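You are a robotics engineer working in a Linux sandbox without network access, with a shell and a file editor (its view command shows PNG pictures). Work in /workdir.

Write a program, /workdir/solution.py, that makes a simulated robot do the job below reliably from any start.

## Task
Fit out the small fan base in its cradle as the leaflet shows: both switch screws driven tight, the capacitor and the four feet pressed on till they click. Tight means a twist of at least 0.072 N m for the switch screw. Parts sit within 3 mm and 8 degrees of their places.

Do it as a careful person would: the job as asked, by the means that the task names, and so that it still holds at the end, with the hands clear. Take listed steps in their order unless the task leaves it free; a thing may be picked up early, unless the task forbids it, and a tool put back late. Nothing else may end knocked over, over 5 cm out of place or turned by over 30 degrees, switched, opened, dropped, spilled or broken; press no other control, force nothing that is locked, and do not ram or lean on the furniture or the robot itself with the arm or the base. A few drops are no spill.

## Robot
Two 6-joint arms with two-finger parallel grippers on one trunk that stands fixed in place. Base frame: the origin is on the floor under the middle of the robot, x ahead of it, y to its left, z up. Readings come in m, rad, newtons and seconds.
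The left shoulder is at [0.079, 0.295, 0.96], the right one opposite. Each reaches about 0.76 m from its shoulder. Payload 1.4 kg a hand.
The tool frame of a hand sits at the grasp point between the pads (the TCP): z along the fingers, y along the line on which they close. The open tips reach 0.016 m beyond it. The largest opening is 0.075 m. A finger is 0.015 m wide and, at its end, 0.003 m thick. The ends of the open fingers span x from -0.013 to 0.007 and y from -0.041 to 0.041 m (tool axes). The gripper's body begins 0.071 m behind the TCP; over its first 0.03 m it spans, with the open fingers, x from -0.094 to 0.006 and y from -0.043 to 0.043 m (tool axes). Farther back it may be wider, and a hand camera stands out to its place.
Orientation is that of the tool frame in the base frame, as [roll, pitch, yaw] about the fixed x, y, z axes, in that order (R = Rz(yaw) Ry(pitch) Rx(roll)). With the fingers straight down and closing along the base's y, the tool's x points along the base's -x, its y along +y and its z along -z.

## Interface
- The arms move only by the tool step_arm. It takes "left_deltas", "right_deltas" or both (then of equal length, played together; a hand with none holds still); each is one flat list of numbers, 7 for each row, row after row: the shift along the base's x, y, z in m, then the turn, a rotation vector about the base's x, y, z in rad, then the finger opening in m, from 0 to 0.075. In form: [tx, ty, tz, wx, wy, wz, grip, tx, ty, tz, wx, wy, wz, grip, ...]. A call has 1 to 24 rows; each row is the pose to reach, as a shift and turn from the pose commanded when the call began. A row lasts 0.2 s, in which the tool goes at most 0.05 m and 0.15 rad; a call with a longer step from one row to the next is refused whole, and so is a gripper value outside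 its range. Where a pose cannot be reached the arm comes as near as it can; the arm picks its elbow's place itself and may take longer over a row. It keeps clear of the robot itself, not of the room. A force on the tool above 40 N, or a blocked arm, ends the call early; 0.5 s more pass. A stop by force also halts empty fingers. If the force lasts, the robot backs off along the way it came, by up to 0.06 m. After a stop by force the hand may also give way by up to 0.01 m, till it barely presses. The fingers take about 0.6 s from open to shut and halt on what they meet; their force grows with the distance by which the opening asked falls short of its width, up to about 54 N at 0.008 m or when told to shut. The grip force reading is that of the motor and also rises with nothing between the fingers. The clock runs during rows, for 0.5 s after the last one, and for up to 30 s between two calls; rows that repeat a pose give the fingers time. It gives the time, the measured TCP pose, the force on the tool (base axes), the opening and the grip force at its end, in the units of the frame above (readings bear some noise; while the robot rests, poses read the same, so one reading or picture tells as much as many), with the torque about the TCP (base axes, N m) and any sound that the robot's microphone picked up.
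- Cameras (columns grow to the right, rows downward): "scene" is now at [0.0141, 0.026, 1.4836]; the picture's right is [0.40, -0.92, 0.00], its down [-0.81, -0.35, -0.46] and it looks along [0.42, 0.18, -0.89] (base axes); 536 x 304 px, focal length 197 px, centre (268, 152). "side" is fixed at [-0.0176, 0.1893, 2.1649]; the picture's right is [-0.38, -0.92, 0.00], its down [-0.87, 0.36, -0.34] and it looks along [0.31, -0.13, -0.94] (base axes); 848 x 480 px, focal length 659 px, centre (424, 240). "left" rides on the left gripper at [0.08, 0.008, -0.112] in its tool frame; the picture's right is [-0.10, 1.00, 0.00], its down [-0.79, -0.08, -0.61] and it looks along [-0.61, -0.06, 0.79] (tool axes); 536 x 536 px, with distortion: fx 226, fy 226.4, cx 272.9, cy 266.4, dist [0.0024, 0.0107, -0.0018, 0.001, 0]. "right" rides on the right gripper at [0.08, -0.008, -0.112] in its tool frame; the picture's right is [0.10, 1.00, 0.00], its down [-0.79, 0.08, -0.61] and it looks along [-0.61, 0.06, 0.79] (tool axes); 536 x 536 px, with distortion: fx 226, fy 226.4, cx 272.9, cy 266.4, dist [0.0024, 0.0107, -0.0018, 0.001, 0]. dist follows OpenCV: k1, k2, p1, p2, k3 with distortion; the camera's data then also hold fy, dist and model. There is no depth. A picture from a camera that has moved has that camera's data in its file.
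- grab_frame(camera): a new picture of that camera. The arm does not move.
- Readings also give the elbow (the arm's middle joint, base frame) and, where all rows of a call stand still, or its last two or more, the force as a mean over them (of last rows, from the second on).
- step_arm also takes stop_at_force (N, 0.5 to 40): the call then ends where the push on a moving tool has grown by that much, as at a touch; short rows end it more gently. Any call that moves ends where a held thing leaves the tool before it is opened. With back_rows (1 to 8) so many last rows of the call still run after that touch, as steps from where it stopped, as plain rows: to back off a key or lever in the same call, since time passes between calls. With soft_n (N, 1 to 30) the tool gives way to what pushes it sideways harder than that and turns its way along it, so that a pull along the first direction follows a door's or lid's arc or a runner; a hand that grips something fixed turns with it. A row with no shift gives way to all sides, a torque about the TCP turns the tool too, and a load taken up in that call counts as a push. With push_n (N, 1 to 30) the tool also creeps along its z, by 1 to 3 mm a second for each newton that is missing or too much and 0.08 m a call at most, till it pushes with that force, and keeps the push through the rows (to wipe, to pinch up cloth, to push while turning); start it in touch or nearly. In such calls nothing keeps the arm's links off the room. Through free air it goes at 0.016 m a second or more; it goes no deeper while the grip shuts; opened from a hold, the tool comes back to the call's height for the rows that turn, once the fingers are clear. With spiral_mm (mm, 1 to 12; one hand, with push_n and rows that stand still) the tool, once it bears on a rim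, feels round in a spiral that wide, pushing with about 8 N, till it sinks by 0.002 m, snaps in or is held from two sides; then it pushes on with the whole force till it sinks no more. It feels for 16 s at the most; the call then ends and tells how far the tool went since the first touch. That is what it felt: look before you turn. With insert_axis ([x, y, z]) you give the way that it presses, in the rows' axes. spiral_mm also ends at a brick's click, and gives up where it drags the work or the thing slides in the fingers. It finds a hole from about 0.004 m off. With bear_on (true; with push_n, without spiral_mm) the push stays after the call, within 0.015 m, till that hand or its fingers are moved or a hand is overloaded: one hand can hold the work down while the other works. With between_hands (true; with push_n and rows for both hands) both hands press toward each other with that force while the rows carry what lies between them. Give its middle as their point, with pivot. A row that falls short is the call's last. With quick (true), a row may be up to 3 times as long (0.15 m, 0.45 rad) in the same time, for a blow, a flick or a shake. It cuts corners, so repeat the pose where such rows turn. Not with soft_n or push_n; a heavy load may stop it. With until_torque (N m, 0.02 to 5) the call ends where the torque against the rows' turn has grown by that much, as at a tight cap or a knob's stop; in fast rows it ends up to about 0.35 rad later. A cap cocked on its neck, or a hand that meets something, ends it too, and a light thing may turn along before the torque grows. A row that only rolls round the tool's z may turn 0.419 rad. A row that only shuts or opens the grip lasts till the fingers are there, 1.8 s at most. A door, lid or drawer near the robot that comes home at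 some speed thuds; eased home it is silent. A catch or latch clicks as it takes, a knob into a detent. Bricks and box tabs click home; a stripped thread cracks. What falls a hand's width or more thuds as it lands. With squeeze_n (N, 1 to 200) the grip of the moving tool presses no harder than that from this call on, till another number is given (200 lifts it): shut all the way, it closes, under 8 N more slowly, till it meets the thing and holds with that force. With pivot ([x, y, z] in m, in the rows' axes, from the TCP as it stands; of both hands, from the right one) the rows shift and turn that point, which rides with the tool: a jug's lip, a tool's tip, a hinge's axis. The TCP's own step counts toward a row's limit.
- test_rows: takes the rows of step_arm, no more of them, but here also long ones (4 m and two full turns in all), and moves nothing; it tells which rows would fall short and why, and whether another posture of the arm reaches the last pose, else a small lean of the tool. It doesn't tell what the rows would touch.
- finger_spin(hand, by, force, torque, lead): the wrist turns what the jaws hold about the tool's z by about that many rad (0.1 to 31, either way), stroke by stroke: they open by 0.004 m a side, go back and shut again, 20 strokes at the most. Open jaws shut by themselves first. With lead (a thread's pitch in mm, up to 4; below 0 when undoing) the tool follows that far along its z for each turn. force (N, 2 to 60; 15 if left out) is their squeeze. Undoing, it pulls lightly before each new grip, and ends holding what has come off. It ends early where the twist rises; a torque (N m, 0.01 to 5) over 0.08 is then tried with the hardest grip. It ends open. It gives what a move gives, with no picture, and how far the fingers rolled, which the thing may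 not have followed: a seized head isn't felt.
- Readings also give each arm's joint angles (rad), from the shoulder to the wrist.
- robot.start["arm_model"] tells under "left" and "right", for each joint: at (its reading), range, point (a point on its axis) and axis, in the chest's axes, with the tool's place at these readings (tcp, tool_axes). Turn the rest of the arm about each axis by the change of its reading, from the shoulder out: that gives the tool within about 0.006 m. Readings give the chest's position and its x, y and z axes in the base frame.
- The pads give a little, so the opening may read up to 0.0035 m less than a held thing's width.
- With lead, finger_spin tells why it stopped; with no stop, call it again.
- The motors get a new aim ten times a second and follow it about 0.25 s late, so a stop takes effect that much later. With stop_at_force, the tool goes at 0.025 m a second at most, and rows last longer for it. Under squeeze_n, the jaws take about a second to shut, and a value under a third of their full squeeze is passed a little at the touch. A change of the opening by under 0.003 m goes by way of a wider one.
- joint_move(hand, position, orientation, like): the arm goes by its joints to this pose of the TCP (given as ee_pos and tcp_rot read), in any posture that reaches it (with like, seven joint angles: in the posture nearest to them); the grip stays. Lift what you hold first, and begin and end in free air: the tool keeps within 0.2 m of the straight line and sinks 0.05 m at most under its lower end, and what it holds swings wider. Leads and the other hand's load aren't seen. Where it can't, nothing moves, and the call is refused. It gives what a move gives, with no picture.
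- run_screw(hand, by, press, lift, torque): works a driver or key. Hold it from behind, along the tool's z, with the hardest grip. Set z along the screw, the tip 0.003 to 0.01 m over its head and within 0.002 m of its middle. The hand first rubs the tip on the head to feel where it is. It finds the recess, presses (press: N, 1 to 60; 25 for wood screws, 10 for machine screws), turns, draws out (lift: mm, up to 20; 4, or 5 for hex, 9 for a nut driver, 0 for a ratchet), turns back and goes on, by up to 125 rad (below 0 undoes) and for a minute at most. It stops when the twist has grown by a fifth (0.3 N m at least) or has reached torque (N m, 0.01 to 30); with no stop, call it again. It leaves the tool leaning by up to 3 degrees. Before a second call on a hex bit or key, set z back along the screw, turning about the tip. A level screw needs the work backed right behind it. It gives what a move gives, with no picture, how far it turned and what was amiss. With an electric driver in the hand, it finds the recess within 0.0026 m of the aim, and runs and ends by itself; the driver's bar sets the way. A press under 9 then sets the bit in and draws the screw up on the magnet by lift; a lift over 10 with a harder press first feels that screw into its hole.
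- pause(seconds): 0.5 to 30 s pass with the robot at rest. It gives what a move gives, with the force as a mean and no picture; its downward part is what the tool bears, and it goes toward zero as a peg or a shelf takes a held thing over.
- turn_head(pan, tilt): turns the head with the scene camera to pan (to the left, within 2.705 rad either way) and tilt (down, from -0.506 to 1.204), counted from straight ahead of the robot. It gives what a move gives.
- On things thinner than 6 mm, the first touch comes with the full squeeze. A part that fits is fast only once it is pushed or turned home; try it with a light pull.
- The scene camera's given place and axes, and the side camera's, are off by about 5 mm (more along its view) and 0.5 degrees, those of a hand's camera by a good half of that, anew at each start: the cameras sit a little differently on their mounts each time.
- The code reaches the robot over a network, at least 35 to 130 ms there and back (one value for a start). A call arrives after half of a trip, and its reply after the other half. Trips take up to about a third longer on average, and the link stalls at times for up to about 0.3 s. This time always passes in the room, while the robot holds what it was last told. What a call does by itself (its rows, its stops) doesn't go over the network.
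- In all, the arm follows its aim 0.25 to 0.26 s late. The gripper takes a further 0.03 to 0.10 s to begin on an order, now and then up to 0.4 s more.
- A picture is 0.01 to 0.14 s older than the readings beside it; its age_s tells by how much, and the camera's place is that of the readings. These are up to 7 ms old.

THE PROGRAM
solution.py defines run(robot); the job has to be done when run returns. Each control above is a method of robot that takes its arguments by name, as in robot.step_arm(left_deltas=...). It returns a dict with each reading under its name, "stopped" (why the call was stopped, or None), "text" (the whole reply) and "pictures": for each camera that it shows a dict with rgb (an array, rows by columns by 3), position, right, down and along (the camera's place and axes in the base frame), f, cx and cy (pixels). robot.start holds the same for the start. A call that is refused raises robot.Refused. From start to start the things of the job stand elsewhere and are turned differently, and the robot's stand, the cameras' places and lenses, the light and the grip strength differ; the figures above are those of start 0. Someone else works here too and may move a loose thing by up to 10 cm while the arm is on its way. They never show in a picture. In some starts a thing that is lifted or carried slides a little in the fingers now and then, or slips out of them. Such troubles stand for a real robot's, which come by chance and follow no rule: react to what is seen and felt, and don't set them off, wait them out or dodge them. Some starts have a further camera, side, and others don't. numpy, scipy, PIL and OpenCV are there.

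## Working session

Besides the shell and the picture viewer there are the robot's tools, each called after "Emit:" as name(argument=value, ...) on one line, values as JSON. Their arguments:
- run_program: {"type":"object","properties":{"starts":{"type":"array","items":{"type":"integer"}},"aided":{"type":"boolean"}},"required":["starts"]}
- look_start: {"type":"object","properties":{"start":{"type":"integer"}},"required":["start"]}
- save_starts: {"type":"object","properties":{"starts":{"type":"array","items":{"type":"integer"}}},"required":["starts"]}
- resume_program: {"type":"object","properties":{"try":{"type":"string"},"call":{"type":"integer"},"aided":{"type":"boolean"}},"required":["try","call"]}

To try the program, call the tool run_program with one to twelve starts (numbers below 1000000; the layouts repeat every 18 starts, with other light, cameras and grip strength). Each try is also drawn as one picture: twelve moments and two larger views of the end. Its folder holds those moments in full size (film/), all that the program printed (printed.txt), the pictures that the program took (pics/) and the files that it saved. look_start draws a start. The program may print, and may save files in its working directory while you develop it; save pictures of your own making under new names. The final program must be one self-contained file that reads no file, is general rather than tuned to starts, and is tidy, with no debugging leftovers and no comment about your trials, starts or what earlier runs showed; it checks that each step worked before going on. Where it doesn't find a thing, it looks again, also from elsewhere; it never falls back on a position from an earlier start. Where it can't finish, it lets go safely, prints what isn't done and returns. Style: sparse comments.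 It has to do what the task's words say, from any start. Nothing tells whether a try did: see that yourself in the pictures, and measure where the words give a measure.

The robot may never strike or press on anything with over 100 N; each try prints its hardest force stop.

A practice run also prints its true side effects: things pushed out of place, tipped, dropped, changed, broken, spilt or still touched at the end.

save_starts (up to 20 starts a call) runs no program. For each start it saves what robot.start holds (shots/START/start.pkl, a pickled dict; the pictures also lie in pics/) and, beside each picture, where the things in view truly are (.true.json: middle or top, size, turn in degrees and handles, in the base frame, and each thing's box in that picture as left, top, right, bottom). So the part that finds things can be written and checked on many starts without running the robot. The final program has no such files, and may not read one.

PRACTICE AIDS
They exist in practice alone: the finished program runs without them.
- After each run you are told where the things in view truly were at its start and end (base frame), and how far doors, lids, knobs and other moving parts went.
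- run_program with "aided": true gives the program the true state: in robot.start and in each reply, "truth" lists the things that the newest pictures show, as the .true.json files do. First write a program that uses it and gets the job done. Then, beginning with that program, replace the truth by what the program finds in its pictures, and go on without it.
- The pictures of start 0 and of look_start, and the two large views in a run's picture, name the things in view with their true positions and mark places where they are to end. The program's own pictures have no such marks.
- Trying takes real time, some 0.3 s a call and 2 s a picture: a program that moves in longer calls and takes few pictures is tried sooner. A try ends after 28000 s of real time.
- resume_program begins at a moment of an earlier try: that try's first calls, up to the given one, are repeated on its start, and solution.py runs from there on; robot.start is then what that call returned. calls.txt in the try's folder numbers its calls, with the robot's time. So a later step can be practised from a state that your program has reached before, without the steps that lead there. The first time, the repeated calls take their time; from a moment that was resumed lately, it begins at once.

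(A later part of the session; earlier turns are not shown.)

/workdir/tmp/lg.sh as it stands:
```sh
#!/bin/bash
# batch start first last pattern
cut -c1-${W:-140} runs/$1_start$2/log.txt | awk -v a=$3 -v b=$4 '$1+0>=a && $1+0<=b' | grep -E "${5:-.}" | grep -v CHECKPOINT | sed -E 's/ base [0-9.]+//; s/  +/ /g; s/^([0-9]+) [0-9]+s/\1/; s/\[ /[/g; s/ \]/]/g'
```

```bash
cd /workdir; W=200 tmp/lg.sh 037 175 0 510 "search|screw ways|stroke|EXC|move screw|IN |check screw" | head -50; grep -n "SCREW_PROFILE\|^POSTS\|^POST\b\|^DRIVER" src/*.py | head; sed -n '/^DRIVER/,+6p' src/parts.py; W=200 tmp/lg.sh 037 172 1480 1700 "." | head -70
```

```text
44 search [('blue key', 0, 8.3), ('driver', 0, 7.6), ('screw', 1, 1.3)] missing []
46 search [('blue key', 0, 8.3), ('driver', 0, 7.6), ('screw', 1, 1.3)] missing []
46 screw ways 0 score 100 lead 27.8 [0. 0. 1.] [([0.533, -0.201, 0.748], -90.0, 0)]
46 screw ways 0 score 100 lead 29.9 [0. 0. 1.] [([0.533, -0.201, 0.748], -90.0, 0)]
46 stroke yellow key left cost -7.7 slant 0.23 way 166 length 70 ['weight', 'yellow key']
55 stroke yellow key left cost -7.7 slant 0.23 way 166 length 70 ['weight', 'yellow key']
96 search [] missing ['yellow key']
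99 search [] missing []
163 IN red key attempt 1
210 IN white key attempt 0
244 IN yellow key attempt 0
295 IN blue key attempt 0
299 stroke weight right cost -8.0 slant 0.23 way -134 length 70 ['weight']
342 stroke weight right cost -8.0 slant 0.23 way -134 length 70 ['weight']
377 search [] missing ['weight']
379 search [] missing []
418 IN switch attempt 0
422 move screw right cost 4.2 tilt 6 0 0.0 
450 move screw left cost 2.1 tilt 18 None 0.0 
494 IN screw attempt 0
498 check screw share 0.95 n 37 [-0. -0.2 0.6 12.2 -8.2 -0.] TRUE [6, 4, 0] tilt 0
498 move screw right cost 3.8 tilt 42 None 0.0 
501 search [('screw', 0, 5.0)] missing []
501 screw ways 1 score -2 lead 0.0 [-0.25 0.95 0.17] [([0.581, 0.2, 0.797], 30.0, 0)]
504 screw ways 1 score 6 lead 0.7 [-0.25 0.95 0.17] [([0.581, 0.2, 0.797], 30.0, 0)]
506 screw ways 1 score 1 lead 0.7 [0.95 -0.25 0.17] [([0.581, 0.2, 0.797], 30.0, 0)]
506 EXC the screw is out of reach
506 EXC the screw is out of reach
506 EXC the screw is out of reach
506 EXC the screw is out of reach
src/find.py:119:    line, ring = np.array([(0, 0), *SCREW_PROFILE, (16, 0)]) * (MM, MM / 2), np.c_[disc(2, n=40), np.zeros(40)]
src/parts.py:7:POSTS = [(x, y) for x in (56, -56) for y in (81, -81)]
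src/parts.py:119:DRIVER = turned(2, [(0, 1.2), (4, 5), (60, 5), (60, 13), (68, 18.5), (75, 19.5), (75, 23.4), (127.5, 23.4), (131.6, 15)], 16, (62, 140))
src/parts.py:123:SCREW_PROFILE = [(0, 5), (12, 5), (12, 9), (14.3, 9), (16, 7)]
src/parts.py:124:SCREW = turned(1, SCREW_PROFILE, 16)
DRIVER = turned(2, [(0, 1.2), (4, 5), (60, 5), (60, 13), (68, 18.5), (75, 19.5), (75, 23.4), (127.5, 23.4), (131.6, 15)], 16, (62, 140))
TOOL_BLOCK = Shape(2).prism(rect(60, 60), 0, 46).mark(disc(7, n=10), 46).done()
PARTS_BLOCK = Shape(4).prism(rect(80, 135), 0, 20).done()
FOOT = turned(1.5, [(0, 6), (11.5, 6), (11.5, 20), (21, 20), (24, 16.5)]).mark(disc(16.7, n=24), 24).done()
SCREW_PROFILE = [(0, 5), (12, 5), (12, 9), (14.3, 9), (16, 7)]
SCREW = turned(1, SCREW_PROFILE, 16)
1486 aim 0.7 q2 0.59 [0.7 -0.5 13.1] aside [0. 0.]
1488 dip [-2.5 7.1 -0.2] xyz [2.1 -0.9 4.2] TRUE [2, 8, 0] tilt 0
1489 push 6 0
1490 push 10 0
1491 push 14 0
1502 aim 0.6 q2 0.60 [2.2 -0.7 13.2] aside [0.77 -0.05]
1504 dip [-0.8 1.9 -2.6] xyz [2.8 -0.6 4.4] TRUE [2, 8, 1] tilt 1
1505 push 6 0
1506 push 10 0
1507 push 14 0
1508 IN capacitor attempt 1
1509 !! step_arm stopped in row 2 (left hand): the force on the tool passed its limit at 40 N (the readings are from after the stop); the commanded pose is now the measured one
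1511 push home capacitor left cost 2.6 tilt 40
1519 push 6 0
1520 push 10 0
1521 push 14 0
1522 !! step_arm stopped in row 3 (left hand): the arm was blocked (hand on something outside); the commanded pose is now the measured one
1522 push 18 0
1522 pushed [-6.5 2.6 -27.9] 0
1524 push home capacitor left cost 2.5 tilt 40
1534 push 6 0
1535 push 10 0
1536 push 14 0
1537 !! step_arm stopped in row 3 (left hand): the arm was blocked (hand on something outside); the commanded pose is now the measured one
1537 push 18 0
1537 pushed [-8.1 3. -26.8] 0
1540 check capacitor share 0.39 n 307 [0.7 0.2 11.9 20.8 79.6 -8.9] TRUE [13, 2, 0] tilt 0
1542 check capacitor share 0.18 n 232 [-0.1 -0.1 -0.6 26.1 -5. -27.5] TRUE [13, 2, 0] tilt 0
1544 check capacitor share 0.16 n 256 [0.1 -0.5 0.6 25.6 -6.6 12.4] TRUE [13, 2, 0] tilt 0
1544 near seat capacitor share 0.21 n 362 [4. -1.1 -4.3 167.3 -151.9 -52.1]
1544 search [] missing ['capacitor']
1546 search [] missing ['capacitor']
1548 search [] missing ['capacitor']
1550 search [('capacitor', 0, 6.3)] missing []
1550 move capacitor left cost 3.1 tilt 34 None 0.0 rough
1552 confirm capacitor share 0.90 presence 0.80 [0.03 0.04 -0.1]
1552 grip no longer fits
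1552 move capacitor left cost 3.1 tilt 34 None 0.0 rough
1554 confirm capacitor share 0.93 presence 0.81 [0.01 -0.04 -0.17]
1554 grip no longer fits
1554 move capacitor left cost 3.2 tilt 45 None 0.0 rough
1557 confirm capacitor share 0.76 presence 0.84 [-0.22 -0.21 0.13]
1557 grip no longer fits
1557 move capacitor left cost 3.2 tilt 34 None 0.0 rough
1560 confirm capacitor share 0.81 presence 0.80 [0.24 0.19 -0.22]
1576 take capacitor left q2 0.42 slack 24 room 4 off 16.2 [8.9 -13.9 -15.5 45.1 34.4 6.5] gap 50.2 of 26.8
1578 move capacitor left cost 3.2 tilt 45 None 0.0 rough
1581 confirm capacitor share 0.83 presence 0.83 [-0.24 -0.28 0.26]
1611 take capacitor left q2 0.54 slack 24 room 7 off 5.0 [-3.7 5. -2.9 -34.4 -26. 3.3] gap 48.3 of 24.6
1613 move capacitor right cost 3.6 tilt 47 None 0.0 rough
1620 confirm capacitor share 0.88 presence 0.79 [0.1 0.44 0.14]
1631 take capacitor right q2 0.59 slack 20 room 6 off 0.4 [-0.3 0.2 0.4 4. -3. 4.5] gap 21.9 of 24.2
1633 gauge pinched share 0.73 n 233 turn [404.7 0. -243.5] [-0.2 0.2 -0.4 20.9 -13.7 -10.8]
1641 set down [-2.9 2.6 1.8] [0.47 0. 0.75] [([0.464, 0.005, 0.753], 61.0, 0)]
1641 search [] missing ['capacitor']
1646 search [] missing []
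1646 move capacitor left cost 3.8 tilt 42 None 0.0 
1648 confirm capacitor share 0.93 presence 0.89 [1.2 -1.6 0.4]
1654 take capacitor left q2 1.84 slack 24 room 12 off 0.5 [-0. 0.6 -0.2 -1. 6.3 -3.1] gap 40.8 of 42.0
1656 gauge share 0.95 n 260 [-0.1 -0.1 -0.1 -3.8 4.2 4.6]
1662 aim 0.6 q2 0.70 [0.7 -0.4 11.3] aside [0. 0.]
1664 dip [2.9 6.1 -1.9] xyz [-0.2 0.1 1.6] TRUE [-10, 8, 2] tilt 0
1665 !! step_arm heard: snap
1665 push 6 1
1665 IN capacitor attempt 0
1666 !! step_arm stopped in row 2 (left hand): the force on the tool passed its limit at 40 N (the readings are from after the stop); the commanded pose is now the measured one
1668 STEP 12
1668 move terminal left cost 2.5 tilt 36 None 0.0 
1670 confirm terminal share 0.84 presence 0.94 [-0.62 -0.34 0.48]
1676 take terminal left q2 1.18 slack 24 room 8 off 0.9 [-0.2 -1.2 0.5 0.4 -6.2 -6.6] gap 30.8 of 32.0
```

```bash
cd /workdir; ls runs | awk -F'start' '$2%18==13' | tr '\n' ' '; echo; W=190 tmp/lg.sh 035 139 0 3000 "search|screw ways|stroke|raked|EXC|move screw|IN |check screw|TIGHT" | head -60; grep -h "screw ways" runs/03[3-7]*/log.txt | sed -E 's/.*score (-?[0-9]+).*/\1/' | sort -n | uniq -c | tr '\n' ';'; echo; grep -h "set down" runs/03[5-7]*/log.txt | sed -E 's/.*set down \[([^]]*)\].*/\1/' | awk '{print $3}' | sort -n | tail -12 | tr '\n' ' '
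```

```text
009_start13 029_start49 032_start121 035_start139 037_start175 
45 search [('yellow key', 0, 6.5), ('capacitor', 0, 6.3), ('screw', 0, 5.6), ('driver', 0, 4.0), ('red key', 0, 3.1)] missing ['screw']
47 search [('yellow key', 0, 6.5), ('capacitor', 0, 6.3), ('screw', 0, 5.6), ('red key', 0, 3.1)] missing ['screw', 'driver']
50 search [('yellow key', 0, 8.8), ('capacitor', 0, 6.3), ('screw', 0, 5.6), ('screw', 0, 5.4)] missing ['driver']
54 search [('yellow key', 0, 8.9), ('screw', 0, 6.9), ('capacitor', 0, 6.3), ('screw', 0, 5.4)] missing ['driver']
56 search [('yellow key', 0, 8.9), ('screw', 0, 7.7), ('capacitor', 0, 6.3), ('screw', 0, 5.8)] missing ['driver']
58 search [('screw', 0, 7.7), ('screw', 0, 7.0), ('capacitor', 0, 6.3)] missing ['driver']
62 search [('screw', 0, 7.7), ('capacitor', 0, 6.3)] missing ['driver']
65 search [('screw', 0, 7.7), ('capacitor', 0, 6.3)] missing ['driver']
69 search [('screw', 0, 7.7), ('capacitor', 0, 6.3)] missing ['driver']
71 search [('screw', 0, 7.7), ('capacitor', 0, 6.3)] missing ['driver']
74 search [('screw', 0, 7.7), ('capacitor', 0, 6.3)] missing ['driver']
76 search [('screw', 0, 7.7), ('capacitor', 0, 6.3)] missing ['driver']
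78 search [('screw', 0, 7.7), ('capacitor', 0, 6.3)] missing ['driver']
78 screw ways 0 score 100 lead 32.8 [0. 0. 1.] []
78 screw ways 0 score 100 lead 37.9 [0. 0. 1.] []
78 stroke yellow key left cost -7.4 [165.9 70. -180. 0. 0. 0. -73.8] ['weight', 'yellow key', 'screw']
92 stroke yellow key left cost -7.4 [165.9 70. -180. 0. 0. 0. -73.8] ['weight', 'yellow key', 'screw']
131 search [] missing ['yellow key']
133 search [('yellow key', 0, 5.8)] missing []
133 raked yellow key 0 [25. 155.4] [0.64 0.29 0.75] [([0.64, 0.296, 0.753], -105.0, 0)]
2982 EXC the red key does not go in
      1 -2;      1 1;      1 6;      1 12;      1 49;      1 88;      1 89;      1 90;      1 91;      1 92;      1 94;      1 95;      1 96;     67 97;      3 98;      2 99;     63 100;
2.1 2.2 2.3 2.4 2.4 2.8 2.8 3.1 3.4 3.8 4.2 10.7 
```

```bash
cd /workdir; cat src/plan.py | sed -n 60,214p
```

```text
            for k in {(score + cramped).argmin() for score in (abs(away[0] - 0.38), abs(away[1] - 0.38), np.maximum(*away))}:
                if spare[k] > 0.008:
                    yield index, bench.base @ flat(*local[k], yaw) @ rest


class Move:
    """One arm takes the thing by a grip and brings the tool to a pose; the thing lies in the rest, or is in its seat if that is None."""

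    def __init__(self, cost, arm, G, width, take, put=None, rest=None, drop=0.0):
        self.cost, self.arm, self.G, self.width, self.take, self.put, self.rest, self.drop = cost, arm, G, width, take, put, rest, drop
        self.slack, self.room, self.rough = 0.009, 0.001, False


def next_move(bench, thing, there):
    """The first move of the cheapest way to a goal, given as by seat_costs for each arm; it may lead over up to three spare places."""
    G, width, own = thing.kind.grips
    here = [grip_costs(bench, arm, thing, thing.T, 0.009) for arm in bench.arms]
    start, goal = np.array([h[0] for h in here]) + own, np.array([t[0] for t in there])
    a, g = np.unravel_index((start + goal).argmin(), start.shape)
    best = Move((start + goal)[a, g], bench.arms[a], G[g], width[g], here[a][1][g], there[a][1][g], None, there[a][2][g])
    if best.cost > 6 and np.isfinite(start).any():
        stops = []
        for index, T in spare_places(bench, thing, list(enumerate(thing.kind.rests))[:None if thing.rest else 1]):
            both = [grip_costs(bench, arm, thing, T, 0.009) for arm in bench.arms]
            stops.append((np.array([b[0] for b in both]), [b[1] for b in both], index))
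        costs = np.array([s[0].ravel() for s in stops]).reshape(len(stops), start.size)
        fare = np.tile(own, 2) + 1.5
        onward = (costs + goal.ravel() + fare).min(1)
        links = np.array([(costs + row + fare).min(1) for row in costs]).reshape(len(stops), len(stops))
        for _ in range(2 if stops else 0):
            onward = np.minimum(onward, (links + onward).min(1))
        total = costs + start.ravel() + onward[:, None]
        if stops and total.min() < best.cost:
            k, a, g = np.unravel_index(total.argmin(), (len(stops),) + start.shape)
            best = Move(total.min(), bench.arms[a], G[g], width[g], here[a][1][g], stops[k][1][a][g], stops[k][2])
    return best if np.isfinite(best.cost) else None


def surface(shape, step):
    pts = []
    for face in (f for faces in shape.faces for f in faces):
        n = int(np.linalg.norm(face - face[0], axis=1).max() / step) + 2
        u, v = np.indices((n, n)).reshape(2, -1, 1) / (n - 1)
        pts += [face[0] + u * (a - face[0] + v * (b - a)) for a, b in zip(face[1:], face[2:])]
    pts = np.vstack(pts)
    return pts[np.unique(np.round(pts / step), axis=0, return_index=True)[1]]


def pinch(bench, arm, thing):
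    """The best way to nip a thing that no proper grip can get at, found by sampling round the best so far."""
    size, rng = thing.shape.ball[3], bench.rng
    pts = apply(thing.T, surface(thing.shape, size / 10))
    top = np.r_[thing.at[:2], pts[:, 2].max() - 0.003]
    heading = math.atan2(*(top - arm.root)[1::-1])

    def poses(x):
        tools = np.tile(np.eye(4), (len(x), 1, 1))
        tools[:, :3, :3] = Rotation.from_euler('ZYX', x[:, :3] + (heading, 0, 0)).as_matrix() @ DOWN
        tools[:, :3, 3] = top + x[:, 3:] * size - tools[:, :3, 2] * 0.012
        return tools

    def rate(x):
        tools = poses(x)
        q, spare = arm.reach(tools)
        merit, width, clear = np.minimum(0, spare - 0.02) * 100 - 50, np.zeros(len(x)), np.zeros(len(x))
        for k in np.nonzero(spare > 0)[0]:
            p = apply(inv(tools[k]), pts) / MM
            inside = pad_overlap(p[:, ::2])
            if (inside > 0).sum() > 3:
                ends, near = np.sort(p[inside > 0, 1])[[0, 1, 2, -3, -2, -1]], p[inside > -3, 1]
                tools[k], width[k] = tools[k] @ pose(None, EY * (near.max() + near.min()) / 2 * MM), np.ptp(near) * MM
                bite = min(inside[s * (p[:, 1] - ends.mean()) > 0.36 * np.ptp(p[inside > -6, 1])].max(initial=-3) for s in (1, -1))
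                axes = abs(tools[k][:3, 1] @ thing.T[:3, :3])
                askew = math.acos(min(1, max(math.hypot(*axes[:2]), axes[2]) if thing.kind.round else axes.max()))
                merit[k] = min(bite, 4) - 3 * max(0, 2.5 - bite) - (askew / 0.4) ** 2 - 20 * max(0, askew - 0.55) - 25 * max(0, 0.72 - q[k, 2])
                merit[k] -= 30 * (width[k] > 0.06)
        gaps = np.ceil(width / 0.002) * 2 + 4
        for gap in np.unique(gaps[width > 0]):
            some = (gaps == gap) & (width > 0)
            clear[some] = bench.room(arm, tools[some], hand_balls(int(gap), arm.side), but=thing, alone=True) / MM
        merit += np.minimum(clear, 2) + 0.3 * np.minimum(clear, 6) + np.minimum(0, arm.reach(tools)[1] - 0.02) * 100
        for who, R in thing.misses:
            merit -= 2 * (who == arm.name) * np.exp((np.sum(tools[:, :3, :3] * (thing.T[:3, :3] @ R), (1, 2)) - 3) / 0.1)
        return merit, tools, width, clear * MM

    x = rng.uniform(-1, 1, (40000, 6)) * (3.1, 1.2, 0.7, 0.4, 0.4, 0.1)
    x = x[arm.reach(poses(x))[1] > 0][:400]
    if not len(x):
        return None
    merit = rate(x)[0]
    for spread in np.geomspace(0.25, 0.02, 12):
        keep = np.argsort(-merit)[:max(5, int(spread * 160))]
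        new = x[rng.choice(keep, 300)] + rng.normal(0, spread, (300, 6)) * (1, 0.6, 1, 1, 1, 0.6)
        x, merit = np.vstack([x[keep], new]), np.r_[merit[keep], rate(new)[0]]
    merit, tool, width, clear = (r[0] for r in rate(x[[merit.argmax()]]))
    move = Move(10 - merit, arm, inv(thing.T) @ tool, width, tool)
    move.slack, move.room, move.rough = 0.006, min(clear, 0.001) - 0.001, True
    return move if merit > -6 and clear > -0.0005 else None


def any_move(bench, thing):
    """A move that only gets the thing into a hand, to be laid down somewhere handier."""
    G, width, own = thing.kind.grips
    moves = []
    for arm in bench.arms:
        cost, tools = grip_costs(bench, arm, thing, thing.T, 0.009)
        g = (cost + own).argmin()
        moves.append(Move(cost[g] + own[g], arm, G[g], width[g], tools[g]))
    if min(move.cost for move in moves) > 9:
        moves += [move for move in (pinch(bench, arm, thing) for arm in bench.arms) if move]
    best = min(moves, key=lambda move: move.cost)
    if not np.isfinite(best.cost):
        raise Trouble('the %s is out of reach' % thing.name)
    return best


def choose(bench, seat):
    """Which loose part goes to the seat, and its first move; parts of a kind are shared out among their seats."""
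    for arm in bench.arms:
        arm.fix = np.eye(4)
    seats = [seat] + [s for s in SEATS if s.name == seat.name and s is not seat and not s.done]
    loose = [t for t in bench.things if t.name == seat.name and not t.fitted]
    order = (0,)
    if len(loose) > 1:
        here = [[grip_costs(bench, arm, t, t.T, 0.009)[0] for arm in bench.arms] for t in loose]
        there = [[seat_costs(bench, arm, loose[0], s)[0] for arm in bench.arms] for s in seats]
        costs = np.array([[min(15, (np.array(h) + t + loose[0].kind.grips[2]).min()) for t in there] for h in here])
        costs[:, 0] -= [50 * (math.dist(t.at, apply(bench.base @ seat.T, t.kind.middle)) < 0.02) for t in loose]
        order = min(itertools.permutations(range(len(loose)), len(seats)), key=lambda p: sum(costs[i][k] for k, i in enumerate(p)) + 0.01 * costs[p[0]][0])
    thing = loose[order[0]]
    there = [seat_costs(bench, arm, thing, seat) for arm in bench.arms]
    move = next_move(bench, thing, there)
    if move is None or len(thing.misses) > 1 and move.cost > 12:
        if not any(np.isfinite(costs).any() for costs, _, _ in there):
            raise Trouble('no hand can get at the seat of the ' + seat.name)
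        move = any_move(bench, thing)
    return thing, move


class Seat:
    """A part's place in the base. depth: how far it goes down after it first meets something. drop: how high it may be let go.
    near: the height under which it is surely in."""

    def __init__(self, name, x, y, z, depth, near, drop=0.0, clicks=False, fine=0.75, push=1.0, leans=()):
        self.name, self.T, self.thing, self.done, self.fast = name, flat(x * MM, y * MM, z * MM), None, False, False
        self.depth, self.near, self.clicks, self.fine, self.push, self.misses = depth * MM, near * MM, clicks, fine, push, []
        self.ways = [(d * MM, 0) for d in np.linspace(0, drop, 4 if drop else 1)] + [(lean * 0.01, lean) for lean in leans]


SEATS = ([Seat(colour + ' key', -34, y, FLOOR - 12.5, 12.5, 2.5, 4) for colour, y in (('red', 33), ('white', 11), ('yellow', -11), ('blue', -33))]
         + [Seat('switch', -34, 0, BOSS, 8.6, 2, leans=(0.05, 0.1))]
         + [Seat('screw', -34, y, BOSS - 4.3, 7.3, 2, fine=0.6, push=0.6) for y in (61, -61)]
         + [Seat('capacitor', 18, -47, FLOOR, 9, 5, clicks=True), Seat('terminal', 6, 8, FLOOR, 10, 2.5, 3), Seat('weight', 18, 55, FLOOR, 13, 2.5, 3),
            Seat('grommet', 73.65, 0, 62.4, 17.6, 2.5, 10), Seat('plate', 0, 0, POST, 3.2, 1.2, fine=0.6)]
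         + [Seat('foot', x, y, RIM - 11.5, 11.5, 5.5, clicks=True, fine=0.6) for x, y in POSTS])
```

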